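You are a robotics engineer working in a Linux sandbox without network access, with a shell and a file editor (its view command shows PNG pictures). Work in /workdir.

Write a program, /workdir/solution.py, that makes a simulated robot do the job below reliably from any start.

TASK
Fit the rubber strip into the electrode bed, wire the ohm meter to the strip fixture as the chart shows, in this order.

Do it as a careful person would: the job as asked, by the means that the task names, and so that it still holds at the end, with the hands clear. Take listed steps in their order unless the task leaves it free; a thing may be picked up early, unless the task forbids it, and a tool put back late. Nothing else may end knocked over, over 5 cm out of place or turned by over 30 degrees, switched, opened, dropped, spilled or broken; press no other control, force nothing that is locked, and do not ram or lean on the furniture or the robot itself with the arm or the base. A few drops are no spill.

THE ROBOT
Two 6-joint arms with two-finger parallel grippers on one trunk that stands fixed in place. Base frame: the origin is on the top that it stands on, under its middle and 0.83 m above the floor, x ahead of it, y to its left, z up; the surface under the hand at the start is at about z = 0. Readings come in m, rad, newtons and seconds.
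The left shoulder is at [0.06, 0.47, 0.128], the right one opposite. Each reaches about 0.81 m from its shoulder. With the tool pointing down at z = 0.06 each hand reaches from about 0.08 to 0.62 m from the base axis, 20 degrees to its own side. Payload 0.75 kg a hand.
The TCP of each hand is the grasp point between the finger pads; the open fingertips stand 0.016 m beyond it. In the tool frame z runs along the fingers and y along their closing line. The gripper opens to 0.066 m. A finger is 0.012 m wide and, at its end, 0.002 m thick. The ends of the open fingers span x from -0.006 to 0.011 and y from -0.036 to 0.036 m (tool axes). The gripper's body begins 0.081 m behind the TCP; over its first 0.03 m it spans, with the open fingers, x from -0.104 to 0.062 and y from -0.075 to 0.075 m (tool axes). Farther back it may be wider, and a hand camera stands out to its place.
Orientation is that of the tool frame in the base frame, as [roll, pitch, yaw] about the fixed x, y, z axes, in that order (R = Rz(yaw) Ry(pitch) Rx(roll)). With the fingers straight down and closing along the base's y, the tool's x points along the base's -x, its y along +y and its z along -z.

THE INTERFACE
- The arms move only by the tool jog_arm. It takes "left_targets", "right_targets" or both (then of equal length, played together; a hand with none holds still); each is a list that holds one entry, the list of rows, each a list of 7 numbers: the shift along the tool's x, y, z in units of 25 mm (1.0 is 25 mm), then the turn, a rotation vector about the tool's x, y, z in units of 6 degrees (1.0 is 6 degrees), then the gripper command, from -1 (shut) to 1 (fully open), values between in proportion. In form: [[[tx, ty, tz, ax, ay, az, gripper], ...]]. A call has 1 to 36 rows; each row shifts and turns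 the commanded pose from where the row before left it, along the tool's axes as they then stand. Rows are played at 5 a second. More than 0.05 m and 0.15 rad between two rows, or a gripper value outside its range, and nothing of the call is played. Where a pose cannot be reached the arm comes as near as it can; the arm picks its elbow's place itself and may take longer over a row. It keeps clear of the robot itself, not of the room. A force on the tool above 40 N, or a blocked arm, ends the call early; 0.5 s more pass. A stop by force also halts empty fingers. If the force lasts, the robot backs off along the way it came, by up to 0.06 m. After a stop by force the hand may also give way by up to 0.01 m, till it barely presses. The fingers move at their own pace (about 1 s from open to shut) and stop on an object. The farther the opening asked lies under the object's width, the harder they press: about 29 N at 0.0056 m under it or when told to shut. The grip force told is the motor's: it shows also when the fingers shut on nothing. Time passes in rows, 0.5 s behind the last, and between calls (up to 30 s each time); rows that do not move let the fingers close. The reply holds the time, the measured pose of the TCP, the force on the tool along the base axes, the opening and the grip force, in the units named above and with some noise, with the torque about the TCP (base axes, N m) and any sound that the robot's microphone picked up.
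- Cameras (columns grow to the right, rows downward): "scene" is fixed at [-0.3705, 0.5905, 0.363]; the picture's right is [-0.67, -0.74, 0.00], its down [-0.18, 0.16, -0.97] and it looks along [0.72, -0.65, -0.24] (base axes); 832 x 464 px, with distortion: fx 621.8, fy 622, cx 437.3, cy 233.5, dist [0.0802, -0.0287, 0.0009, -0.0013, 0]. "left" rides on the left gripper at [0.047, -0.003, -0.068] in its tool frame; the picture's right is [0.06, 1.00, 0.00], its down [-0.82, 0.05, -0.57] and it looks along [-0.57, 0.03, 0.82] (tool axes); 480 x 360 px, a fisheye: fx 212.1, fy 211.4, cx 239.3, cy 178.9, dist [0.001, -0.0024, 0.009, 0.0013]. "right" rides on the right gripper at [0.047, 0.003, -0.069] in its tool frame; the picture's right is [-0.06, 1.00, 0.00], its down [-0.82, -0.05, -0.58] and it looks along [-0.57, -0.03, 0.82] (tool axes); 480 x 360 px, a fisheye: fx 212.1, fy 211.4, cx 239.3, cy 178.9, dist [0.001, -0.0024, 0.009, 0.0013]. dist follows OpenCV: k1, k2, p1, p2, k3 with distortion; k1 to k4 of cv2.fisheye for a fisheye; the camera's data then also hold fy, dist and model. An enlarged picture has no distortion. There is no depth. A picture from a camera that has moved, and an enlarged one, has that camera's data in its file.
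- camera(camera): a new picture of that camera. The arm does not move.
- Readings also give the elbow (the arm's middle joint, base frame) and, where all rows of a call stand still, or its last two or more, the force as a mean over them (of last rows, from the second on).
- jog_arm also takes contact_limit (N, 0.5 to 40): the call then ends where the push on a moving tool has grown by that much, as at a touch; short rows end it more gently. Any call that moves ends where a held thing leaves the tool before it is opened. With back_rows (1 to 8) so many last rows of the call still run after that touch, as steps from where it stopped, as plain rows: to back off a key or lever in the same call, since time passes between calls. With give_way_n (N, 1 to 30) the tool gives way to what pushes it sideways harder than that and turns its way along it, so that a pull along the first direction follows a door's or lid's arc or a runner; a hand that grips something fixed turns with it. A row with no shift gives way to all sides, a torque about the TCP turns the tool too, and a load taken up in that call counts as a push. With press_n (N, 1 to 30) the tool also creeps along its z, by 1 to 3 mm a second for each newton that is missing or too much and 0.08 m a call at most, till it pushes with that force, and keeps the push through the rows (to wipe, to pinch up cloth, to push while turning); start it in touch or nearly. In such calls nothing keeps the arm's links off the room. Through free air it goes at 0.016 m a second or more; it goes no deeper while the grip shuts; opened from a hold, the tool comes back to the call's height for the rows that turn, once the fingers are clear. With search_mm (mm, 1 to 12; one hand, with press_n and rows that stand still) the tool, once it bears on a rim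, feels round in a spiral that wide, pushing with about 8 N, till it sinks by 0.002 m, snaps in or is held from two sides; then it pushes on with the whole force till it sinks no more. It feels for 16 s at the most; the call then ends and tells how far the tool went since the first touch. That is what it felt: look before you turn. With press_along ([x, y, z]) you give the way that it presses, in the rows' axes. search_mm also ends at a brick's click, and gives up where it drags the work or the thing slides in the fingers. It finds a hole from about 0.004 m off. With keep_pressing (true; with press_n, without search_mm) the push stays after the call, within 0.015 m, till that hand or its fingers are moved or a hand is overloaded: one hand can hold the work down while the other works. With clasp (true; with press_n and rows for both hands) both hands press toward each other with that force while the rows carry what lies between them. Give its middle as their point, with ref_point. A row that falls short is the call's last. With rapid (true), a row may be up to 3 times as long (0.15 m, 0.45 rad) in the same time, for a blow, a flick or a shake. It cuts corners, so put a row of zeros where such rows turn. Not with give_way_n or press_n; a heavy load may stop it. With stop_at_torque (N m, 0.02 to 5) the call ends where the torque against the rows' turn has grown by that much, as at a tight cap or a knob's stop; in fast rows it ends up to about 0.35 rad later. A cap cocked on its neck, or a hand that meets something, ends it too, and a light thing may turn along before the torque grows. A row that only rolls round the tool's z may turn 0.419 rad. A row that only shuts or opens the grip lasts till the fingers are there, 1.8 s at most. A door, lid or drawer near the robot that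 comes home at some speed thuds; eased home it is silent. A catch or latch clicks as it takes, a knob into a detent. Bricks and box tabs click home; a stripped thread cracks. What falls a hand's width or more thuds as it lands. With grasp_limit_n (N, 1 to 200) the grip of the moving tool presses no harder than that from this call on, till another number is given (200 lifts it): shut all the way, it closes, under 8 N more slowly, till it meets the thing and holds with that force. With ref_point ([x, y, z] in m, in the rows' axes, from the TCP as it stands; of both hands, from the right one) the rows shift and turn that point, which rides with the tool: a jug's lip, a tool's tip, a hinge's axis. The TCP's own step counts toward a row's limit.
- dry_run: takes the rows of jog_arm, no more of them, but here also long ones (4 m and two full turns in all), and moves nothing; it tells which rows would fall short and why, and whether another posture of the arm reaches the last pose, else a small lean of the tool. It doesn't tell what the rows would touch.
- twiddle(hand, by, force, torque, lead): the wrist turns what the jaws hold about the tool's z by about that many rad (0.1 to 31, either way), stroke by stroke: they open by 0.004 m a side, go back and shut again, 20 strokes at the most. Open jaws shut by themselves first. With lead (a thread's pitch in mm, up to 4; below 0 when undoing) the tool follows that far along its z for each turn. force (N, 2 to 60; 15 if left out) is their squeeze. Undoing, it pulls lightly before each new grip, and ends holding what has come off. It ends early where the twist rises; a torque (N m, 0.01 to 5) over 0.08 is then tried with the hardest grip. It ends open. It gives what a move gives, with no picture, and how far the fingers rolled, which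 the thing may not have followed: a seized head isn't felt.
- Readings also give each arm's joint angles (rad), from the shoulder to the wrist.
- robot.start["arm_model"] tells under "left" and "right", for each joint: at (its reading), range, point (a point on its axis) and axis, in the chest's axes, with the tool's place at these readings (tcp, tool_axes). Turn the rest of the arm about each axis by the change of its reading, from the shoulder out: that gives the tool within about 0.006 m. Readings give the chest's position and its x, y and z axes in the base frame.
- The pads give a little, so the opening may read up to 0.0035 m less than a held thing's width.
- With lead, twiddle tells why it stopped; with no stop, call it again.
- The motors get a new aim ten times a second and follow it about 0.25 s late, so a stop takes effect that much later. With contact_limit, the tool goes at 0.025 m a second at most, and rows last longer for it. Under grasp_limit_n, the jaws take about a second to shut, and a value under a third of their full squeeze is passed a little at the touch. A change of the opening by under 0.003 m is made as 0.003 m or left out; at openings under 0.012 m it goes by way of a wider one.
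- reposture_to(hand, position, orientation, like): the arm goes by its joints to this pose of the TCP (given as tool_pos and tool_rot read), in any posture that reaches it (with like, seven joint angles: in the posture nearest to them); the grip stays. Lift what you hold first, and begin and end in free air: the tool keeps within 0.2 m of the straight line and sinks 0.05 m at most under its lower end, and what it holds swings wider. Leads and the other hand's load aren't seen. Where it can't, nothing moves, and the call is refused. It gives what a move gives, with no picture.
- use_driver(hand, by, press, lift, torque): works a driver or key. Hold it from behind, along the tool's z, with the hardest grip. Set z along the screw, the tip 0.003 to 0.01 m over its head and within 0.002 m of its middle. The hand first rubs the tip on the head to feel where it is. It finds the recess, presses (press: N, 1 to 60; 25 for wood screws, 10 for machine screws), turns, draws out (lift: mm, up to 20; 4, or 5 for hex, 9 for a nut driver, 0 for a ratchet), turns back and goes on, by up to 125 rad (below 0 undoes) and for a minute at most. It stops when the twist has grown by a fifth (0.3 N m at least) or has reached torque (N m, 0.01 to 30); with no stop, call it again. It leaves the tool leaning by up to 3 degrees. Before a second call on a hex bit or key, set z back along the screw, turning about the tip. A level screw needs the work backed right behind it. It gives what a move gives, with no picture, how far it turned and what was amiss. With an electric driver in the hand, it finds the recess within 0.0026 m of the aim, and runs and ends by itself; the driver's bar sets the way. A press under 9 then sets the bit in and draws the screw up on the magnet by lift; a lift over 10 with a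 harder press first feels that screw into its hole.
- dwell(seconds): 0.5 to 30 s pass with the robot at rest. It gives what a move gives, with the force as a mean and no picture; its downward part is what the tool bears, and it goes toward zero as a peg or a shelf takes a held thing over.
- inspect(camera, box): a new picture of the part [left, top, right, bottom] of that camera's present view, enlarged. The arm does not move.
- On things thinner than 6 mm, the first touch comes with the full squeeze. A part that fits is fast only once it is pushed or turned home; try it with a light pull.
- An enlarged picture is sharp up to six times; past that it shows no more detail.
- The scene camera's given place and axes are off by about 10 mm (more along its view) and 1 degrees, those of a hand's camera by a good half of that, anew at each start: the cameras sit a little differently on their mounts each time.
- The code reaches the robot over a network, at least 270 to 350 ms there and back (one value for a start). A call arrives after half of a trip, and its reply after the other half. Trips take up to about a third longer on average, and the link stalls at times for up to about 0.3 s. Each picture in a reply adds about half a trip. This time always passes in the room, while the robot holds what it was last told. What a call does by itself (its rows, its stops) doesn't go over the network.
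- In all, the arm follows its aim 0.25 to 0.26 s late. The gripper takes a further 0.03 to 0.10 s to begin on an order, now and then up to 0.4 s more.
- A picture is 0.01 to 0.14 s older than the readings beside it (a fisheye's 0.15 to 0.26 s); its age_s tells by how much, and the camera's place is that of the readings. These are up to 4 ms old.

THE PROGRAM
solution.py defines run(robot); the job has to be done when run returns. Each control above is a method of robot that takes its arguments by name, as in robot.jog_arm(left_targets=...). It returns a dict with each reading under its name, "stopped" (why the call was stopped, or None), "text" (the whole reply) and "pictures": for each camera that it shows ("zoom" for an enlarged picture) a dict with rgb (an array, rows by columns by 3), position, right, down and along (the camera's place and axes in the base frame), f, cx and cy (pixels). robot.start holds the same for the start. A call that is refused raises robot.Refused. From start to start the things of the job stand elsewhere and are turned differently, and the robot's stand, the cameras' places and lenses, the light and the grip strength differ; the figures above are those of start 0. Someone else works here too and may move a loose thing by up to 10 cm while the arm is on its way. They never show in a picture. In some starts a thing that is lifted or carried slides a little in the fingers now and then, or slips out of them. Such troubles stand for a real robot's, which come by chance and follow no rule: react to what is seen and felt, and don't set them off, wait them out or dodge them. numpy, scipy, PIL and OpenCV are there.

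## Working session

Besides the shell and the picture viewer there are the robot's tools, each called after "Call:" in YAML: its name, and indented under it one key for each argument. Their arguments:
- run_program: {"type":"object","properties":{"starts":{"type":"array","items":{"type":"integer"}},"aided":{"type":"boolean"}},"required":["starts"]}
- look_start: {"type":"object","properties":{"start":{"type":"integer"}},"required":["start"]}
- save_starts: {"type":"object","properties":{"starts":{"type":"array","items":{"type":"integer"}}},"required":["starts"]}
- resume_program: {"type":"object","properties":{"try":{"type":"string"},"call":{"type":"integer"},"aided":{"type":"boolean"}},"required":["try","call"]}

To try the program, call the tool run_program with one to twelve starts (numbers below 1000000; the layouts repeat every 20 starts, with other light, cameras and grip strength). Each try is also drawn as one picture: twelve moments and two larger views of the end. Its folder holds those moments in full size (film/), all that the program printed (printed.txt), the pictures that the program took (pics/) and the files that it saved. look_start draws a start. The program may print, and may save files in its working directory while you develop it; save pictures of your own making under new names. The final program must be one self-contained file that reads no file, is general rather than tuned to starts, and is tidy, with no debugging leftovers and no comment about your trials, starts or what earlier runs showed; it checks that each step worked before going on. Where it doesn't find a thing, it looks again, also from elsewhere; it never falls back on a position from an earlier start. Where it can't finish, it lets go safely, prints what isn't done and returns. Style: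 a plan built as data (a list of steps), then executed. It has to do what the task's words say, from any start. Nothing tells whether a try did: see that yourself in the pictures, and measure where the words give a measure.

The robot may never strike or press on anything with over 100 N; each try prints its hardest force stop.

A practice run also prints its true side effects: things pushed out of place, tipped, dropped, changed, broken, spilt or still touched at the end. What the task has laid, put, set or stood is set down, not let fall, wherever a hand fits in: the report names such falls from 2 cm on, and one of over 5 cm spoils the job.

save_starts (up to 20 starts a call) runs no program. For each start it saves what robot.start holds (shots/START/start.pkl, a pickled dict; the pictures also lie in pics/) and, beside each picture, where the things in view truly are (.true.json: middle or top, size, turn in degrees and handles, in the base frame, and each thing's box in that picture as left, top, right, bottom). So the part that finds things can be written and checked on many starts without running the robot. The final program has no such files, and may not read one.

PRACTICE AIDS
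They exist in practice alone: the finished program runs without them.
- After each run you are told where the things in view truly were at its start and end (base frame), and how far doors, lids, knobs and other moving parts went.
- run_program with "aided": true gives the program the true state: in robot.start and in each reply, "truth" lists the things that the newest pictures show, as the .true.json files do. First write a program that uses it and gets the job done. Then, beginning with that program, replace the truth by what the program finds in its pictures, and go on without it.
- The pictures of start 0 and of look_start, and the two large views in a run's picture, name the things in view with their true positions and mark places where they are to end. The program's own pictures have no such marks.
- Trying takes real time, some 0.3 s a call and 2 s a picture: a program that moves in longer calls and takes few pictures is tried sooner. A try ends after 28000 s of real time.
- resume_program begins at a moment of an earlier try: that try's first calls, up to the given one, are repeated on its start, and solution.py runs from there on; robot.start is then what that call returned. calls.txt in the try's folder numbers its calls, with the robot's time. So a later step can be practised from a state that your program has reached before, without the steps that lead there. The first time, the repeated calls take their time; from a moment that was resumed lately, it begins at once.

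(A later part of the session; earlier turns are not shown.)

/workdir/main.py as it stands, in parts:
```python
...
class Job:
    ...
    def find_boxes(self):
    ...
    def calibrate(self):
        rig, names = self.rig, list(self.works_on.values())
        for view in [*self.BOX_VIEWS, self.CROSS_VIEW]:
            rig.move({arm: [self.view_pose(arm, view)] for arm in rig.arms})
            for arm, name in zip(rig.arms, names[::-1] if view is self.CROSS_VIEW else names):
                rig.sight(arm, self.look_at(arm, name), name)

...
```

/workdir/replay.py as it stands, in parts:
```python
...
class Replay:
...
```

```bash
cd /workdir && sed -n 381,740p p6_job.py
```

```text
        self.travel({arm: hand_pose(place) for arm, place in places.items()})
        return [(arm, self.rig.look(arm), place * [1, 1, 0] + X * 0.04) for arm, place in places.items()]

    def measure(self, thing, arm, place):
        """Look closely with a hand at a place where the thing seems to lie; gives its fit, or None."""
        picture = self.rig.look(arm, apply(place, thing.SPAN), margin=20)
        guesses = [*self.spot(thing, picture, place[:3, 3], 0.2)[:2], place]
        fit = thing.fit(picture, [(guess, thing.LYING) for guess in guesses if not self.is_taken(thing, guess)])
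        return fit if fit and -0.006 < fit.T[2, 3] - self.floor_under(fit.T) < 0.035 else None

    def floor_under(self, T):
        """The height of the box under a place, or of the table."""
        for name, (depth, half, height) in BOX_SIZE.items():
            x, y, _ = apply(inv(self.rig.box(name)), T[:3, 3])
            if 0 < x < depth and abs(y) < half:
                return height
        return 0.0

    def is_taken(self, thing, T):
        """Whether what lies at T is another thing, already in its seat."""
        return any(other.placed and other is not thing and other.colour == thing.colour
                   and np.linalg.norm((T - self.seat_of(other))[:2, 3]) < 0.025 for other in self.things)

    def search(self, things):
        """Find loose things of one kind, looking from one place after another."""
        found, kind = [], things[0]
        for lookout in self.LOOKOUTS:
            for arm, picture, middle in self.look_out(self.rig.arms, lookout):
                for height in kind.HEIGHTS:
                    for guess in self.spot(kind, picture, middle + Z * height, 0.5)[:3]:
                        if len(found) < len(things) and not self.is_taken(kind, guess) \
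                                and all(np.linalg.norm((guess - T)[:2, 3]) > 0.04 for T in found):
                            fit = self.measure(kind, arm, guess)
                            if fit and all(np.linalg.norm((fit.T - T)[:2, 3]) > 0.01 for T in found):
                                found.append(fit.T)
            if len(found) == len(things):
                break
        if not found:
            raise Trouble(f"the {kind.name} can't be found")
        if len(found) < len(things):
            things = [min(things, key=lambda thing: np.linalg.norm(found[0][:3, 3] - thing.arm.chain.points[0]))]
        for thing, T in zip(things, sorted(found, key=lambda T: -T[1, 3])):
            thing.place = T

    def has_room(self, arm, hand):
        """Whether the arm gets to this pose, clear of the boxes."""
        return self.room(hand) > 4 * MM and arm.reaches(hand)

    def grasp_of(self, thing):
        for hand in thing.grasps():
            if self.has_room(thing.arm, hand):
                return hand
        raise Trouble(f"there is no room to take the {thing.name}")

    def grasp(self, things):
        """Look at things from just above, go down and shut the fingers on them."""
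        self.park(self.idle_arms(things))
        asides = {}
        for thing in things:
            opening, asides[thing] = thing.APPROACHES[0] if thing.placed else next(thing.approaches)
            thing.arm.set_opening(opening)
        hands = {thing: self.grasp_of(thing) for thing in things}
        for _ in range(3):
            self.travel({thing.arm: shifted(hand, Z * 0.03) for thing, hand in hands.items()})
            for thing in things:
                if not thing.placed:
                    fit = self.measure(thing, thing.arm, thing.place)
                    if not fit:
                        raise Trouble(f"the {thing.name} isn't where it was")
                    thing.place = fit.T
            before, hands = hands, {thing: self.grasp_of(thing) for thing in things}
            steps = np.array([step_between(before[thing], hands[thing]) for thing in things])
            if np.abs(steps[:, :3]).max() < 0.015 and np.abs(steps[:, 3:]).max() < 15 * DEG:
                break
        self.lower(hands, asides)
        self.rig.set_jaws({thing.arm: 0.0 for thing in things})
        for thing in things:
            thing.held = inv(thing.arm.tool) @ thing.place

    def lower(self, hands, asides):
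        """Bring the open fingers down round things, but don't bear on anything that lies under them."""
        rig, routes = self.rig, {}
        for thing, hand in hands.items():
            landing = shifted(hand, asides[thing] * thing.place[:3, 0])
            landing = landing if self.has_room(thing.arm, landing) else hand
            routes[thing.arm] = [shifted(landing, Z * 0.018), shifted(landing, Z * 0.007), shifted(hand, Z * 0.007)]
        for attempt in range(4):
            slacks = {thing: thing.arm.slack for thing in hands}
            if attempt == 0:
                rig.move(routes, pace=0.012)
            else:
                rig.run_up({thing.arm: [shifted(hand, Z * up) for up in (0.007, 0.002, 0)]
                            for thing, hand in hands.items()}, 0.6)
            for thing, hand in list(hands.items()):
                miss = (thing.arm.tool - hand)[:3, 3]
                if thing.arm.force[2] > 13:
                    thing.arm.slack, hands[thing] = slacks[thing], shifted(hand, Z * max(miss[2], 0))
                    if miss[2] > 4.5 * MM:
                        rig.ease([thing.arm])
                        raise Trouble(f"the fingers don't get down to the {thing.name}")
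                elif (np.abs(miss) < [2.5 * MM, 2.5 * MM, 1.5 * MM]).all():
                    del hands[thing]
            if not hands:
                return

    def take(self, things):
        """Pick up these things, or one of them where both hands can't work at once."""
        if any(thing.place is None for thing in things):
            self.search(things)
        things = [thing for thing in things if thing.place is not None]
        if np.ptp([thing.place[1, 3] for thing in things]) < 0.2:
            things = things[:1]
        self.grasp(things)
        routes = {}
        for thing in things:
            thing.rest, out = thing.place, thing.hand_for(thing.way_out())
            out = out if self.has_room(thing.arm, out) else thing.arm.tool
            routes[thing.arm] = [out, shifted(out, Z * 0.02)]
        self.rig.move(routes, pace=0.012)
        for thing in things:
            self.view_held(thing)

    def check_grip(self, thing):
        if thing.arm.opening < thing.WIDTH / 2:
            raise Trouble(f"the {thing.name} isn't in the fingers")
        if abs(thing.arm.opening - thing.WIDTH + 1.5 * MM) > 3 * MM:
            self.put_down(self.in_hand())
            raise Trouble(f"the {thing.name} sits badly in the fingers")

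    def view_held(self, thing, more=np.zeros((0, 3))):
        """Measure how a thing sits in the fingers; gives the picture, which also shows the further points."""
        self.check_grip(thing)
        if thing is self.strip and thing.held[0, 0] > 0:
            thing.held, thing.rest = (T @ level([0, 0, 0], np.pi) for T in (thing.held, thing.rest))
        picture = self.rig.look(thing.arm, np.vstack([apply(thing.carried, thing.SPAN), more]))
        hand = picture.eye @ inv(thing.arm.mount)
        fit = thing.fit(picture, [(hand @ thing.held, cov) for cov in (spread([3, 1.5, 2], 4), spread([7, 4, 4], 12))])
        if not fit:
            self.put_down(self.in_hand())
            raise Trouble(f"the {thing.name} can't be made out in the fingers")
        thing.held = inv(hand) @ fit.T
        return picture

    def release(self, things):
        self.rig.ease([thing.arm for thing in things])
        self.rig.set_jaws({thing.arm: thing.WIDTH + 0.011 for thing in things})
        backs = {thing.arm: thing.arm.tool @ pose(-Z * 0.02) for thing in things}
        for thing in things:
            thing.place, thing.held = thing.carried, None
        self.rig.move({arm: [back, shifted(back, Z * 0.015)] for arm, back in backs.items()}, pace=0.015, rest=0)

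    def rest_for(self, thing):
        """Where a thing was taken from; for a plug whose other end is plugged in, as near as the cord allows."""
        anchors = [self.seat_of(plug) for plug in self.plugs if plug.placed and plug.colour == thing.colour]
        gap = max((np.linalg.norm((anchor - thing.rest)[:3, 3]) for anchor in anchors), default=0)
        return thing.rest @ pose(-X * max(gap - CORD_LENGTH, 0) * (thing is not self.strip))

    def put_down(self, things):
        """Let go of things: in their seats if they have got there, else on the table."""
        hands = {thing.arm: thing.hand_for(self.rest_for(thing)) for thing in things if not thing.placed}
        if hands:
            self.travel({arm: shifted(hand, Z * 0.015) for arm, hand in hands.items()})
            self.rig.move({arm: [hand] for arm, hand in hands.items()}, pace=0.006)
        if things:
            self.release(things)

    # ---- the strip

    def lay_strip(self):
        rig, strip = self.rig, self.strip
        beside = apply(rig.box("fixture"), [0.03, -0.21, 0])
        self.travel({strip.arm: hand_pose(beside + [-0.08, 0, 0.2])})
        guesses = self.spot(strip, rig.look(strip.arm), beside + Z * strip.HEIGHTS[0], 0.4)
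        fits = [fit for guess in guesses[:3] if (fit := self.measure(strip, strip.arm, guess))]
        strip.place = max(fits, key=lambda fit: fit.share).T if fits else None
        self.install([strip])

    def advance_strip(self, things):
        if not self.strip.placed:
            if self.strip.held is None:
                self.take(things)
            self.nest_strip(self.aim_strip())
            self.strip.placed = True
        self.put_down(self.in_hand())
        self.review([self.strip.arm])

    def aim_strip(self):
        """Measure the strip against the fixture's plain top, then the bed from right above it; gives its seat."""
        rig, strip, arm = self.rig, self.strip, self.strip.arm
        self.travel({arm: strip.hand_for(self.seat_of(strip) @ pose([0, -0.033, 0.023]))}, lowest=0.10)
        self.view_held(strip)
        seat = self.seat_of(strip)
        rig.move({arm: [strip.hand_for(shifted(seat, Z * 0.02))]}, pace=0.015)
        self.check_grip(strip)
        rig.doubt("fixture", 2, 0.5)
        picture = rig.look(arm, apply(seat, corners([-0.07, -0.045, -0.02], [0.06, 0.045, 0])))
        return self.seat_of(strip, self.sight(arm, picture, box_shape("fixture", 3)))

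    def nest_strip(self, seat):
        """Dip one corner of the strip into the bed, draw it against the walls there, and level it."""
        rig, strip, arm = self.rig, self.strip, self.strip.arm
        corner, seat = np.array([-50, -10, -3]) * MM, shifted(seat, Z * 2.5 * MM)

        def hand(shift, roll, pitch, yaw):
            axes = turn(Z * yaw * DEG) @ turn(-Y * pitch * DEG) @ turn(X * roll * DEG)
            return strip.hand_for(seat @ pose(np.multiply(shift, MM) + corner, axes) @ pose(-corner))

        def follow(stages):
            """Each stage: the corner's shift from its seat (mm), the strip's turn (degrees), the push (N) and its point."""
            aims = arm.aims_for(arm.route([hand(shift, *angles) for shift, angles, _, _ in stages], [2] * len(stages)))
            leads = [arm.strain(apply(seat, corner * [end, 1, 1]), seat[:3, :3] @ push) for *_, push, end in stages]
            leads = [mean for before, lead in zip([0, *leads], leads) for mean in ((before + lead) / 2, lead)]
            rig.play({arm: arm.rows_to(np.add(aims, leads)) + arm.still_rows(1)})
            return (inv(seat) @ strip.carried)[:3, 3]

        for _ in range(4):
            rig.run_up({arm: [hand([4, 3, up], 11, 5, 0) for up in (15, 10, 7.5)]}, 0.6)
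            if np.abs(apply(inv(seat) @ strip.carried, corner) - corner - np.array([4, 3, 7.5]) * MM).max() < 1.5 * MM:
                break
        nested = follow([([4, 3, 0], (11, 5, 0), [0, 0, 0], 1), ([-1, 3, 0], (11, 5, 0), [-1, 0, 0], 1),
                         ([-1, 1, 0], (11, 5, 1), [-2, -1.5, 0], 1), ([-1, 1, 0], (11, 0, 1), [-2, -1.5, 0], 1),
                         ([-1, -1, 0], (11, 0, 0), [-2, -2.5, 0], 0), ([-1, -1, 0], (0, 0, 0), [-2, -2.5, -1], 0),
                         ([0, 0, -1], (0, 0, 0), [0, 0, -1], 0)])
        tugged = follow([([1, 1, 0], (0, 0, 0), [3.5, 3, 0], 0)])
        follow([([0, 0, -2], (0, 0, 0), [0, 0, 0], 0)])
        if np.abs([nested, tugged]).max() > 3.5 * MM:
            raise Trouble("the strip hasn't gone into the bed")

    # ---- the leads

    def survey_leads(self):
        for arm, picture, middle in self.look_out(self.rig.arms, self.LOOKOUTS[0]):
            for plug in self.plugs:
                if plug.arm is arm:
                    plug.place = next(iter(self.spot(plug, picture, middle + [-0.04, 0, plug.HEIGHTS[0]], 0.32)), None)

    def hindrance(self, wired, lying):
        """How much the plugs and the cord of one lead, once it is wired, will be in the way of taking another."""
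        seats = [self.seat_of(plug) for plug in wired]
        bodies = np.vstack([apply(seat, np.outer(np.linspace(0, -0.04, 5), X)) for seat in seats])
        ends = bodies[[4, -1]]
        half, angle = (ends[0] - ends[1]) / 2, np.linspace(0, np.pi, 60)[:, None]
        bulge = np.sqrt(max(2 * (CORD_LENGTH / np.pi) ** 2 - half @ half, 0))
        cord = ends.mean(0) + np.cos(angle) * half - np.sin(angle) * bulge * seats[0][:3, 0]
        total = 0.0
        for plug, other in zip(lying, wired):
            if plug.place is not None:
                middle = apply(plug.place, -X * 0.012)
                for points, weight in ((bodies, 4), (cord, 1)):
                    total += weight * np.exp(-(((points - middle)[:, :2] / 0.025) ** 2).sum(1).min())
                total += 0.02 * (other.place is not None and other.place[0, 3] < plug.place[0, 3])
        return total

    def wire_next(self):
        """Wire the lead that comes first in the order in which the leads are least in each other's way."""
        colours = [colour for colour, plugs in self.leads.items() if plugs not in self.due]
        costs = {(a, b): self.hindrance(self.leads[a], self.leads[b]) for a, b in permutations(colours, 2)}
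        order = min(permutations(colours), key=lambda order: sum(map(costs.get, combinations(order, 2))))
        self.install(self.leads[order[0]])

    def advance_lead(self, plugs):
        loose = [plug for plug in plugs if plug.placed and not plug.fast]
        lying = [plug for plug in plugs if not plug.placed]
        if not self.in_hand() and (loose or lying):
            self.grasp(loose) if loose else self.take(lying)
        for plug in loose:
            if plug.held is not None:
                self.draw_out(plug)
        for _ in range(2):
            self.put_down([plug for plug in self.in_hand() if plug.placed])
            if self.in_hand():
                self.enter(self.aim_plugs(self.in_hand()))
        missed = [plug for plug in self.in_hand() if not plug.placed]
        self.put_down(self.in_hand())
        if missed:
            raise Trouble(f"the {missed[0].name} doesn't go home")
        self.review([plug.arm for plug in plugs])

    def aim_plugs(self, plugs):
        """Bring held plugs before their sockets, and measure each with its socket in one picture."""
        rig = self.rig
        self.park(self.idle_arms(plugs))
        for plug in plugs:
            seats = [pose(plug.seat[:3, 3], turn(-X * plug.arm.sign * roll * DEG)) for roll in (0, 10, 20, -10, 30)]
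            seats = [seat for seat in seats if self.has_room(plug.arm, plug.hand_for(rig.box(plug.box) @ seat))]
            if not seats:
                self.put_down(self.in_hand())
                raise Trouble(f"the {plug.name} can't be put in the way it is held")
            plug.seat = seats[0]
        self.travel({p.arm: self.view_pose(p.arm, ([-60, p.arm.sign * p.seat[1, 3] / MM / 2, 105], 0, 35, 0))
                     for p in plugs}, lowest=0.06)
        for plug in plugs:
            self.check_grip(plug)
            self.sight(plug.arm, self.look_at_front(plug.arm))
        sockets = {plug: self.seat_of(plug) for plug in plugs}
        rig.move({p.arm: [p.hand_at(s, -17)] for p, s in sockets.items()}, pace=0.015, rest=0)
        rig.run_up({p.arm: [p.hand_at(s, depth) for depth in (-19, -13, -9)] for p, s in sockets.items()}, 1.0)
        for plug in plugs:
            picture = self.view_held(plug, apply(sockets[plug], [Z * 0.012]))
            sockets[plug] = self.seat_of(plug, self.sight(plug.arm, picture, socket_shape(plug.seat[:3, 3])))
        return sockets

    def enter(self, sockets):
        """Run the pins up to their sockets until they stand in line with them, and push them in."""
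        astray = sockets
        for _ in range(5):
            self.rig.run_up({p.arm: [p.hand_at(s, depth) for depth in (-11, -5.5, -2.5)]
                             for p, s in astray.items()}, 0.7)
            astray = {p: s for p, s in astray.items() if np.linalg.norm(p.tip_in(s)[1:]) > 0.9 * MM}
            if not astray:
                break
        for plug, socket in sockets.items():
            self.check_grip(plug)
            push = Push(self.rig, plug, socket)
            plug.placed = push.creep(3.5, 9)
            if plug.placed:
                push.jab()
            if not plug.fast:
                self.draw_out(plug)

    def draw_out(self, plug):
        """Take a plug that hasn't been heard to snap in back from its socket. If it withstands the pull, it is fast."""
        if plug.placed:
            plug.placed = plug.fast = not Push(self.rig, plug, plug.carried @ pose(X * 4 * MM), -1).creep(-2, 12)
            self.rig.doubt(plug.box, 3, 1)
        if not plug.placed:
            self.rig.move({plug.arm: [plug.hand_for(plug.carried @ pose(-X * 0.012))]}, pace=0.01)

    # ---- the end

    def clear_hands(self):
        self.put_down(self.in_hand())
        self.park(self.rig.arms)


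PLAN = [
    ("find the meter and the fixture", Job.find_boxes),
    ("calibrate the arms", Job.calibrate),
    ("fit the strip into the electrode bed", Job.lay_strip),
    ("look over the leads", Job.survey_leads),
    *[(f"wire lead {number} of {len(WIRING)}", Job.wire_next) for number in range(1, len(WIRING) + 1)],
    ("clear the hands", Job.clear_hands),
]


def run(robot):
    job = Job(robot)
    for k, (_, step, *arguments) in enumerate(PLAN):
        try:
            step(job, *arguments)
        except (Trouble, robot.Refused) as trouble:
            print(f"Giving up: {trouble}. Not done:", "; ".join(name for name, *_ in PLAN[k:-1]))
            job.take_stock()
            job.clear_hands()
            return
    print("The strip is in its bed and all five leads are plugged in.")
```

```bash
cd /workdir && ls runs/030_start209/fits | sed -n 76,90p; grep -n "Strip\|strip" runs/030_start209/log.txt | head -40; cat mont.py; cat dbg.py; cat whole.py
```

```text
076_socket_shape.jpg
077_box_shape.jpg
078_Plug.jpg
079_Plug.jpg
080_Plug.jpg
081_box_shape.jpg
082_Strip.jpg
083_Strip.jpg
084_Plug.jpg
085_Plug.jpg
086_Plug.jpg
087_Plug.jpg
088_box_shape.jpg
089_Strip.jpg
090_Plug.jpg
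1:[24 34s] > grasp strip
3:[32 53s] > aim_strip
4:[36 60s] > nest_strip
6:[40 70s] > release strip
8:[45 80s]   home? strip fast False -> True   0.0  -0.2  -0.4   1.3   0.0   0.0 [[0.386, -0.061, 0.07]]
33:[83 147s]   home? strip fast False -> True  -0.0  -0.2  -0.5   1.4  -0.1  -0.0 [[0.386, -0.061, 0.07]]
58:[116 203s]   home? strip fast False -> True  -0.0  -0.2  -0.4   1.3  -0.1  -0.0 [[0.386, -0.061, 0.07]]
85:[152 264s]   home? strip fast False -> False   nan   nan   nan   nan   nan   nan [[0.387, -0.061, 0.07]]
89:[154 267s]   home? strip fast False -> True   0.0  -0.3  -0.6   1.6   0.0   0.0 [[0.387, -0.061, 0.07]]
114:[189 324s]   home? strip fast False -> True   0.0  -0.2  -0.4   1.4   0.0   0.0 [[0.387, -0.06, 0.07]]
147:[227 389s]   home? strip fast False -> True  -0.0  -0.2  -0.5   1.2  -0.2  -0.0 [[0.387, -0.06, 0.07]]
154:[228 395s] PRINT The strip is in its bed and all five leads are plugged in.
import sys, cv2, numpy as np
def mont(files, out, cols, scale=1.0, rot=False):
    ims=[cv2.imread(f) if isinstance(f,str) else f for f in files]
    if rot: ims=[i[::-1,::-1].copy() for i in ims]
    ims=[cv2.resize(i,None,fx=scale,fy=scale,interpolation=cv2.INTER_AREA if scale<1 else cv2.INTER_CUBIC) for i in ims]
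    h=max(i.shape[0] for i in ims); w=max(i.shape[1] for i in ims)
    rows=(len(ims)+cols-1)//cols
    M=np.zeros((rows*h,cols*w,3),np.uint8)
    for k,i in enumerate(ims):
        r,c=divmod(k,cols); M[r*h:r*h+i.shape[0],c*w:c*w+i.shape[1]]=i
        cv2.putText(M,str(k),(c*w+3,r*h+14),0,0.5,(0,255,255),1)
    cv2.imwrite(out,M)
if __name__=='__main__':
    mont(sys.argv[4:],sys.argv[1],int(sys.argv[2]),float(sys.argv[3]))
"""practice wrapper: logs every call and draws every fit"""
import sys, pickle, os, time, cv2, numpy as np
sys.path.insert(0,'/workdir')
import main as M
from dev import Rec
np.set_printoptions(precision=2,suppress=True,linewidth=200)
LOG=None; NF=[0]; CLOCK=[0,0]
def log(*a):
    global LOG
    if LOG is None: LOG=open('log.txt','w')
    print(f'[{CLOCK[1]} {CLOCK[0]:.0f}s]',*a,file=LOG,flush=True)
def overlay(pic,shape,T,text='',sc=1):
    im=pic.rgb[...,::-1].astype(np.uint8); im=cv2.resize(im,None,fx=sc,fy=sc,interpolation=cv2.INTER_CUBIC)
    E=M.edges_in_view(pic,shape,T)
    for u in pic.project(M.apply(T,E[:,:3])): cv2.circle(im,tuple(int(v) for v in ((u+.5)*sc-.5)*16),14,(255,0,255),-1,cv2.LINE_AA,4)
    im=im[::-1,::-1].copy(); cv2.putText(im,text,(25,14),0,.45,(0,255,0),1); return im
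_fit=M.fit_shape
def fit_shape(pic,tone,shape,expected,cov,*a,**k):
    f=_fit(pic,tone,shape,expected,cov,*a,**k); NF[0]+=1
    os.makedirs('fits',exist_ok=True); name=shape.__qualname__.split('.')[0]; d=M.step_between(expected,f.T)
    cv2.imwrite(f'fits/{NF[0]:03d}_{name}.jpg',overlay(pic,shape,f.T,f'{NF[0]} c{CLOCK[1]} {f.share:.2f} {f.count}'))
    if not os.path.exists('/workdir/quiet'): log(f'  fit {NF[0]} {name} share {f.share:.2f} n {f.count} d',d[:3]*1000,d[3:]/M.DEG,'sd',np.sqrt(np.diag(f.cov))[:3]*1000,np.sqrt(np.diag(f.cov))[3:]/M.DEG)
    return f
class Rec2(Rec):
    def __getattr__(s,n):
        fn=Rec.__getattr__(s,n)
        def call(**k):
            r=fn(**k); CLOCK[1]+=1; CLOCK[0]=r.get('clock',CLOCK[0]); s.last=r
            if 'truth' in r: s.truth=r['truth']
            extra=[l for l in r['text'].split('\n') if n not in('camera','inspect') and not l.startswith(('clock','left_','right_','chest','left joints','right joints'))]
            extra=[l for l in extra if not l.startswith(('stops so far','heard: snap'))]
            if r.get('stopped') and 'blocked' in r['stopped']: pass
            elif extra or r.get('stopped'): log('  !',n,extra)
            return r
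        return call
def hook(robot):
    M.fit_shape=fit_shape; r=Rec2(robot); r.truth=robot.start.get('truth'); return r
def keep(job,name,**more):
    rig=job.rig; saved=dict(rig.__dict__)
    rig.__dict__={k:v for k,v in saved.items() if k!='robot' and not callable(v)}
    pickle.dump(({k:v for k,v in job.__dict__.items() if not callable(v)},more,CLOCK[1]),open(name+'.pkl','wb'))
    rig.__dict__=saved
    log('checkpoint',name,CLOCK[1]); print('checkpoint',name,CLOCK[1])
def restore(robot,path):
    d,more,n=pickle.load(open(path,'rb')); job=M.Job.__new__(M.Job); job.__dict__.update(d); job.rig.robot=robot; CLOCK[1]=n
    return job,more
SHOTS=[]
def shot(rig,arm,tag,pts=None,**more):
    pic=rig.look(arm,pts); os.makedirs('sh',exist_ok=True)
    pickle.dump(dict(pic=pic,mount=arm.mount,opening=arm.opening,truth=rig.robot.truth,**more),open(f'sh/{CLOCK[1]:03d}_{tag}.pkl','wb'))
    cv2.imwrite(f'sh/{CLOCK[1]:03d}_{tag}.jpg',pic.rgb[::-1,::-1,::-1].astype(np.uint8))
    return pic
def tr(robot,n): return [(t.get('centre',t.get('top')),t['yaw'],t.get('tilt')) for t in (robot.truth or []) if n in t['name']]
def trace(job):
    import builtins
    M.print=lambda *a: (log('PRINT',*a),builtins.print(*a))
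    def wrap(name,after=None,before=True):
        f=getattr(job,name)
        def g(*a,**k):
            if before: log('>',name,*[getattr(x,'name',getattr(x,'side',x)) for y in a for x in (y if isinstance(y,(list,dict,set)) else [y]) if not isinstance(x,np.ndarray)])
            r=f(*a,**k)
            if after: after(r,*a)
            return r
        setattr(job,name,g)
    for n in 'search grasp aim_strip nest_strip advance_lead aim_plugs release review find_boxes rest_for'.split():
        if hasattr(job,n): wrap(n)
    F6=lambda v:' '.join('%5.1f'%x for x in np.r_[v[:3]*1000,v[3:]/M.DEG])
    P=M.Push; stroke=P.stroke; init=P.__init__; jab=P.jab
    def pinit(s,rig,plug,socket,*a):
        init(s,rig,plug,socket,*a); s.s0=socket; log('> push' if s.way>0 else '> pull',plug.name,F6(step_between(socket,plug.carried@M.pose(M.X*M.PIN))),'J3 %.2f'%plug.arm.joints[2],'roll %.0f'%(M.turn_vector(plug.seat[:3,:3])[0]/M.DEG))
    def pstroke(s,stages):
        stroke(s,stages); r=s.rig.robot.last; s.F=stages[0][1]
        log('  F %4.1f goal %4.1f'%stages[1][::-1] if stages[0][0]<25 else '  JAB %4.1f F %4.1f'%stages[0],F6(step_between(s.s0,s.plug.carried@M.pose(M.X*M.PIN))),s.arm.force,r.get('heard') or '',(r['stopped'] or '')[28:60])
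    def pjab(s,*a):
        d=s.depth; jab(s,*a); log('  END',s.plug.name,getattr(s,'tag','jab'),'fast',s.plug.fast,'F',getattr(s,'F',0),'depth %.1f'%s.depth,'from %.1f'%d)
    P.__init__,P.stroke,P.jab=pinit,pstroke,pjab
    wrap('review',lambda r,*a: log('  boxes',*[f'{n} {b[:2]*1000} {b[3]/M.DEG:.1f}' for n,b in job.rig.boxes.items()]),False)
    for t in job.things:
        def review(pic,seat,t=t,f=t.review):
            was=t.fast; f(pic,seat); v=step_between(seat,t.place) if t.place is not None else np.full(6,np.nan)
            near=[x for x in (job.rig.robot.truth or []) if (t.colour+' plug' if t is not job.strip else 'rubber strip')==x['name'] and 'centre' in x and np.linalg.norm(np.array(x['centre'])-seat[:3,3])<.04]
            log('  home?',t.name,'fast',was,'->',t.home,F6(v),[x['centre'] for x in near])
            os.makedirs('rev',exist_ok=True); fn=f'rev/{CLOCK[1]:03d}.pkl'
            if not os.path.exists(fn):
                q=M.copy(pic); q.rgb=None; pickle.dump((q,job.rig.robot.truth),open(fn,'wb'))
            with open(fn,'ab') as o: pickle.dump((t.name,t.colour,seat,was),o)
        t.review=review
    ru=job.rig.run_up
    def run_up(goals,*a):
        ru(goals,*a); log('  run_up',*[f'{arm.side} {(arm.tool-g[2])[:3,3]*1000} F {arm.force}' for arm,g in goals.items()])
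    job.rig.run_up=run_up
from main import step_between
def whole(robot):
    import traceback
    robot=hook(robot); init=M.Job.__init__
    def traced(job,r): init(job,r); trace(job)
    M.Job.__init__=traced
    try: M.run(robot)
    except Exception: log(traceback.format_exc()); print('CRASH',traceback.format_exc()[-300:])
import sys; sys.path.insert(0,'/workdir')
from dbg import whole
def run(robot): whole(robot)
```

```bash
cd /workdir && mkdir -p v && python3 mont.py v/a.png 3 1.0 runs/030_start209/fits/082_Strip.jpg runs/030_start209/fits/083_Strip.jpg runs/030_start209/fits/089_Strip.jpg
```

```text
(no output)
```

View /workdir/v/a.png

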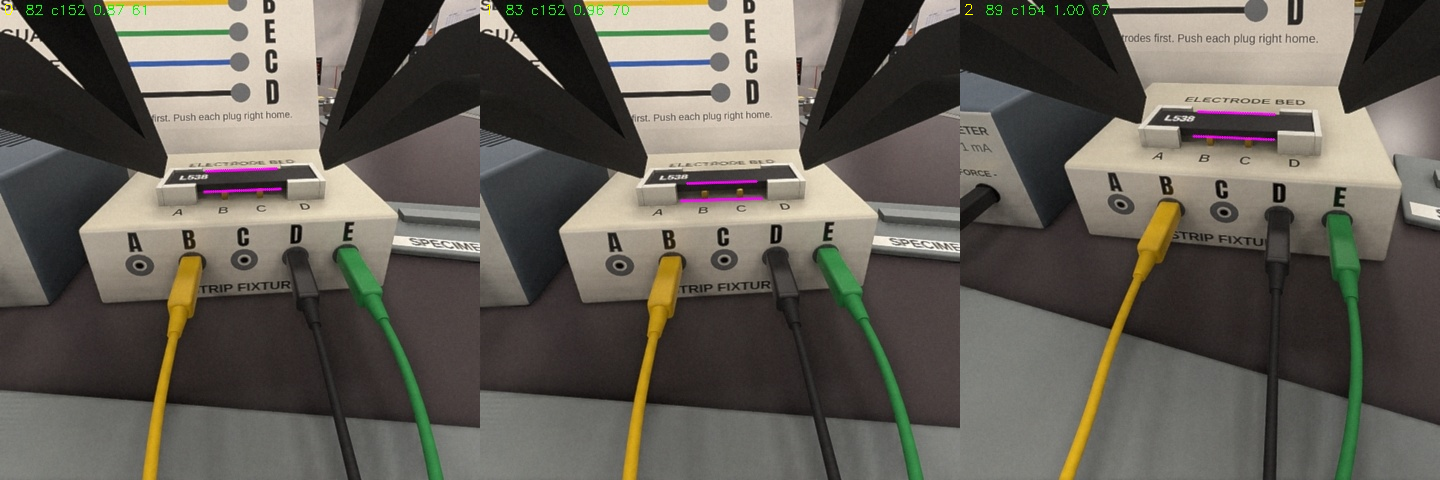

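```bash
cd /workdir && cat ed.py build.sh replay.py lab.py ck_at.py dev.py; awk 'length>120{print FILENAME": "FNR": "length}' p?_*.py; for r in runs/026_start10[0-9]; do echo $r; ls $r/fits | head -30 | tr '\n' ' '; echo; done | head -8
```

```text
def sub(f,a,b):
    s=open(f).read(); assert s.count(a)==1,(f,s.count(a),a); open(f,'w').write(s.replace(a,b))
#!/bin/bash
cd /workdir; cat p[0-9]_*.py > main.py
"""replay a recorded run offline (replies in recorded order), stop when `until(job,n)` or calls run out"""
import numpy as np, cv2, pickle, main as M
from dev import calls
np.set_printoptions(precision=2,suppress=True,linewidth=200)
class End(BaseException): pass
class Replay:
    class Refused(Exception): pass
    def __init__(s,run,upto=None):
        s.c=calls(run); s.start=s.c[0][2]; s.n=0; s.upto=upto or len(s.c)-1; s.truth=s.start.get('truth')
    def __getattr__(s,name):
        def call(**k):
            if s.n>=s.upto: raise End()
            n,kk,r=s.c[s.n+1]
            if n!=name: print('replay diverged at',s.n+1,n,name); raise End()
            s.n+=1; s.truth=r.get('truth',s.truth); return r
        return call
def replay(run,upto=None,patch=None):
    robot=Replay(run,upto); job=M.Job(robot)
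    if patch: patch(job)
    try:
        for _,step,*a in M.PLAN: step(job,*a)
    except (End,M.Trouble) as e: pass
    return job,robot
def checkpoints(run,method,which,tag=None):
    """pickle the job just before the k-th calls of a method -> ck/<run>_<method><k>.pkl"""
    import os; os.makedirs('ck',exist_ok=True); count=[0]
    robot=Replay(run); job=M.Job(robot); f=getattr(job,method)
    def g(*a):
        k=count[0]; count[0]+=1
        if k in which:
            rig=job.rig; r=rig.robot; rig.robot=None
            pickle.dump(({n:v for n,v in job.__dict__.items() if not callable(v)},dict(args=a),robot.n),open(f'ck/{run}_{method}{k}.pkl','wb')); rig.robot=r
            print(f'ck/{run}_{method}{k}.pkl call',robot.n,[getattr(x,'name',x) for y in a for x in (y if isinstance(y,(list,dict,set)) else [y])],flush=True)
            if k==max(which): raise End()
        return f(*a)
    setattr(job,method,g)
    try:
        for _,step,*a in M.PLAN: step(job,*a)
    except (End,M.Trouble): pass
import sys; sys.path.insert(0,'/workdir')
import dbg, main as M, numpy as np, glob, pickle
from dbg import log
V={'33/14':[(33,14),(18,14),(18,14),(18,4)],
   '18/24':[(18,24),(18,18),(18,14),(18,4)],
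   '25/20':[(25,20),(18,18),(18,14),(18,4)],
   '25/26':[(25,26),(18,18),(18,14),(18,4)],
   '33/22':[(33,22),(18,18),(18,14),(18,4)],
   '18/32':[(18,32),(18,18),(18,14),(18,4)]}
CUR=['33/14']
def jab(s):
    s.tag=CUR[0]; s.stroke(V[CUR[0]]); s.rig.ease([s.arm]); s.plug.fast=s.rig.snaps>s.snaps; s.rig.doubt(s.plug.box,3,1)
M.Push.jab=jab
def checkpoint(robot,pat):
    for f in glob.glob('/workdir/ck/'+pat):
        d=pickle.load(open(f,'rb'))[0]
        if all(np.abs(a.joints-np.array(robot.start[a.side+'_joint angles'])[M.JOINTS]).max()<.004 for a in d['rig'].arms): break
    else: raise SystemExit('no checkpoint')
    job,_=dbg.restore(robot,f); dbg.trace(job); log(f); return job
def unplug(job,plug):
    rig=job.rig
    ok=M.Push(rig,plug,plug.carried@M.pose(M.X*(4*M.MM if not plug.fast else 0)),-1).creep(-2,18)
    if ok:
        plug.placed=plug.fast=False; rig.doubt(plug.box,5,2)
        rig.move({plug.arm:[plug.hand_for(plug.carried@M.pose(-M.X*.012))]},pace=.01)
    return ok
"""ck_at.py RUN CALL... : replay a run with its own solution.py patches, pickle the job right after those calls"""
import sys, pickle, os, types, main as M, dbg
from replay import Replay, End
run=sys.argv[1]; at=[int(x) for x in sys.argv[2:]]
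robot=Replay(run)
def whole(robot):
    job=M.Job(robot); note=M.Rig.note
    def noted(rig,reply):
        r=note(rig,reply)
        if robot.n in at:
            rig.robot=None
            pickle.dump((job.__dict__,{},robot.n),open(f'ck/{run}_{robot.n}.pkl','wb')); rig.robot=robot
            print(f'ck/{run}_{robot.n}.pkl',[(t.name,t.placed,t.fast) for t in job.in_hand()])
            if robot.n==max(at): raise End()
        return r
    M.Rig.note=noted
    try:
        for _,step,*a in M.PLAN: step(job,*a)
    except End: pass
dbg.whole=whole
g={}; exec(open(f'runs/{run}/solution.py').read(),g); g['run'](robot)
import numpy as np, pickle, os, time, json, cv2
from scipy.spatial.transform import Rotation as Rot

def rot_of(rpy): return Rot.from_euler('xyz', rpy).as_matrix()
def down(yaw=0., tilt=0., roll=0.):
    return Rot.from_euler('z', yaw, degrees=True).as_matrix() @ Rot.from_euler('x', roll, degrees=True).as_matrix() @ Rot.from_euler('y', -tilt, degrees=True).as_matrix() @ np.diag([-1., 1, -1])

def camR(pic): 
    M=np.array([pic['right'],pic['down'],pic['along']]).T
    u,_,v=np.linalg.svd(M); return u@v
def projc(pic,X):
    X=np.asarray(X,float)
    if pic.get('model')=='fisheye':
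        r=np.hypot(X[...,0],X[...,1])+1e-12; th=np.arctan2(r,X[...,2]); k=pic['dist']
        d=th*(1+k[0]*th**2+k[1]*th**4+k[2]*th**6+k[3]*th**8)
        return np.stack([pic['cx']+pic['f']*d*X[...,0]/r, pic['cy']+pic['fy']*d*X[...,1]/r],-1)
    x=X[...,0]/X[...,2]; y=X[...,1]/X[...,2]
    if pic.get('model')=='radial':
        k=pic['dist']; r2=x*x+y*y; s=1+k[0]*r2+k[1]*r2**2+k[4]*r2**3
        x,y=x*s+2*k[2]*x*y+k[3]*(r2+2*x*x), y*s+k[2]*(r2+2*y*y)+2*k[3]*x*y
    return np.stack([pic['cx']+pic['f']*x,pic['cy']+pic.get('fy',pic['f'])*y],-1)
def proj(pic,P): return projc(pic,(np.asarray(P)-pic['position'])@camR(pic))
def box_of(pic,P,m=10):
    uv=proj(pic,P); h,w=pic['rgb'].shape[:2]
    lo=np.maximum(uv.min(0)-m,0); hi=np.minimum(uv.max(0)+m,[w,h])
    return [int(lo[0]),int(lo[1]),int(hi[0]),int(hi[1])]

class Arm:
    def __init__(s, robot, side):
        s.robot, s.side = robot, side
        s.read(robot.start); s.cp, s.cR = s.p.copy(), s.R.copy(); s.g = 1.0
    def read(s, r):
        s.p = np.array(r[s.side+'_tool_pos']); s.R = rot_of(r[s.side+'_tool_rot']); s.last = r
    def rows(s, p, R, g, step=0.03, astep=0.12, hold=0):
        rv = Rot.from_matrix(s.cR.T @ R).as_rotvec()
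        n = int(max(1, np.ceil(np.linalg.norm(p-s.cp)/step), np.ceil(np.linalg.norm(rv)/astep)))
        out = []; Rk = s.cR
        for k in range(n):
            out.append(list(Rk.T @ (p-s.cp)/n/0.025) + list(rv/n/np.radians(6)) + [g])
            Rk = Rk @ Rot.from_rotvec(rv/n).as_matrix()
        return out + [[0,0,0,0,0,0,g]]*hold
    def go(s, p, R=None, g=None, **k):
        p = np.array(p, float); R = s.cR if R is None else R; s.g = s.g if g is None else g
        kw = {a:k.pop(a) for a in list(k) if a not in ('step','astep','hold')}
        rows = s.rows(p, R, s.g, **k)
        r = s.robot.jog_arm(**{s.side+'_targets': [[[float(x) for x in w] for w in rows]]}, **kw)
        s.read(r); s.cp, s.cR = p, R
        if 0: print(s.side, "cmd", p.round(4), 'err mm', ((s.p-p)*1000).round(1), 'deg', np.degrees(Rot.from_matrix(s.R@R.T).as_rotvec()).round(2), r['stopped'], r[s.side+'_contact_force'], r['clock'])
        return r

class Rec:
    """logs every call"""
    def __init__(s,robot):
        s._r=robot; s.start=robot.start; s.Refused=robot.Refused; s.f=open('calls.pkl','wb'); pickle.dump(('start',{},robot.start),s.f)
    def __getattr__(s,n):
        fn=getattr(s._r,n)
        def call(**k):
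            r=fn(**k); pickle.dump((n,k,r),s.f); s.f.flush(); return r
        return call
def calls(run):
    out=[]; f=open(f'/workdir/runs/{run}/calls.pkl','rb')
    while True:
        try: out.append(pickle.load(f))
        except EOFError: return out
p5_arm.py: 171: 122
p6_job.py: 280: 123
p6_job.py: 341: 121
p6_job.py: 589: 124
runs/026_start100
001_fingers_shape.jpg 002_box_shape.jpg 003_box_shape.jpg 004_box_shape.jpg 005_box_shape.jpg 006_box_shape.jpg 007_fingers_shape.jpg 008_box_shape.jpg 009_box_shape.jpg 010_box_shape.jpg 011_box_shape.jpg 012_box_shape.jpg 013_box_shape.jpg 014_box_shape.jpg 015_box_shape.jpg 016_box_shape.jpg 017_box_shape.jpg 018_box_shape.jpg 019_box_shape.jpg 020_box_shape.jpg 021_box_shape.jpg 022_box_shape.jpg 023_Strip.jpg 024_Strip.jpg 025_Strip.jpg 026_Strip.jpg 027_Strip.jpg 028_Strip.jpg 029_Strip.jpg 030_box_shape.jpg 
runs/026_start101
001_fingers_shape.jpg 002_box_shape.jpg 003_box_shape.jpg 004_box_shape.jpg 005_box_shape.jpg 006_box_shape.jpg 007_fingers_shape.jpg 008_box_shape.jpg 009_box_shape.jpg 010_box_shape.jpg 011_box_shape.jpg 012_box_shape.jpg 013_box_shape.jpg 014_box_shape.jpg 015_box_shape.jpg 016_box_shape.jpg 017_box_shape.jpg 018_box_shape.jpg 019_box_shape.jpg 020_box_shape.jpg 021_box_shape.jpg 022_box_shape.jpg 023_Strip.jpg 024_Strip.jpg 025_Strip.jpg 026_Strip.jpg 027_Strip.jpg 028_Strip.jpg 029_Strip.jpg 030_Strip.jpg 
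runs/026_start103
001_fingers_shape.jpg 002_box_shape.jpg 003_box_shape.jpg 004_box_shape.jpg 005_box_shape.jpg 006_box_shape.jpg 007_fingers_shape.jpg 008_box_shape.jpg 009_box_shape.jpg 010_box_shape.jpg 011_box_shape.jpg 012_box_shape.jpg 013_box_shape.jpg 014_box_shape.jpg 015_box_shape.jpg 016_box_shape.jpg 017_box_shape.jpg 018_box_shape.jpg 019_box_shape.jpg 020_box_shape.jpg 021_box_shape.jpg 022_box_shape.jpg 023_Strip.jpg 024_Strip.jpg 025_Strip.jpg 026_Strip.jpg 027_Strip.jpg 028_Strip.jpg 029_box_shape.jpg 030_box_shape.jpg 
runs/026_start104
001_fingers_shape.jpg 002_box_shape.jpg 003_box_shape.jpg 004_box_shape.jpg 005_box_shape.jpg 006_box_shape.jpg 007_fingers_shape.jpg 008_box_shape.jpg 009_box_shape.jpg 010_box_shape.jpg 011_box_shape.jpg 012_box_shape.jpg 013_box_shape.jpg 014_box_shape.jpg 015_box_shape.jpg 016_box_shape.jpg 017_box_shape.jpg 018_box_shape.jpg 019_box_shape.jpg 020_box_shape.jpg 021_box_shape.jpg 022_box_shape.jpg 023_Strip.jpg 024_Strip.jpg 025_Strip.jpg 026_Strip.jpg 027_Strip.jpg 028_box_shape.jpg 029_box_shape.jpg 030_Strip.jpg 
```

```bash
cd /workdir && cat > t_cal.py <<'E'
import sys, glob, os, main as M, numpy as np
from replay import Replay, End
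f0=M.fit_shape
for run in sys.argv[1:]:
    robot=Replay(os.path.basename(run)); job=M.Job(robot); out=[]
    try:
        job.find_boxes(); n=robot.n
        def f(*a,**k):
            r=f0(*a,**k); out.append(f'{r.share:.2f}'); return r
        M.fit_shape=f; job.calibrate()
    except End: pass
    M.fit_shape=f0
    print(run[-12:],n,*out,flush=True)
E
(python3 t_cal.py runs/026_* &  python3 t_cal.py runs/030_* ; wait)
```

```text
026_start100 5 0.98 0.89 0.97 0.89 0.95 0.98 0.97 0.94 0.92 0.99
030_start203 5 0.94 0.88 0.97 0.89 0.96 0.97 0.97 0.94 0.90 0.97
030_start207 5 0.97 0.86 0.96 0.88 0.95 0.99 0.96 0.93 0.88 0.99
026_start101 5 0.96 0.89 0.96 0.89 0.96 0.98 0.98 0.94 0.92 0.99
030_start209 5 0.94 0.86 0.95 0.88 0.95 0.98 0.94 0.93 0.91 0.93
026_start103 5 0.99 0.84 0.98 0.90 0.95 0.97 0.98 0.93 0.91 0.93
030_start211 5 0.96 0.86 0.96 0.90 0.97 0.97 0.98 0.92 0.93 0.92
026_start104 5 0.96 0.86 0.95 0.88 0.95 0.97 0.95 0.93 0.91 0.99
030_start213 5 0.99 0.87 0.96 0.89 0.96 0.97 0.98 0.94 0.90 0.99
026_start106 5 0.96 0.87 0.96 0.90 0.95 0.98 0.98 0.93 0.91 0.94
030_start214 5 0.96 0.85 0.98 0.91 0.95 0.99 0.97 0.94 0.93 0.97
026_start107 5 0.95 0.86 0.95 0.91 0.95 0.97 0.94 0.94 0.89 0.98
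030_start216 5 0.96 0.89 0.98 0.89 0.95 0.98 0.97 0.94 0.88 0.98
026_start108 5 0.98 0.85 0.96 0.89 0.95 0.98 0.98 0.94 0.92 0.94
030_start219 5 0.92 0.86 0.96 0.89 0.95 0.98 0.92 0.94 0.90 0.99
026_start109 5 0.97 0.84 0.97 0.88 0.95 0.99 0.97 0.94 0.88 0.96
026_start112 5 1.00 0.85 0.95 0.89 0.95 0.98 0.98 0.93 0.92 0.99
026_start119 5 0.97 0.89 0.95 0.88 0.94 0.98 0.97 0.94 0.93 0.99
```

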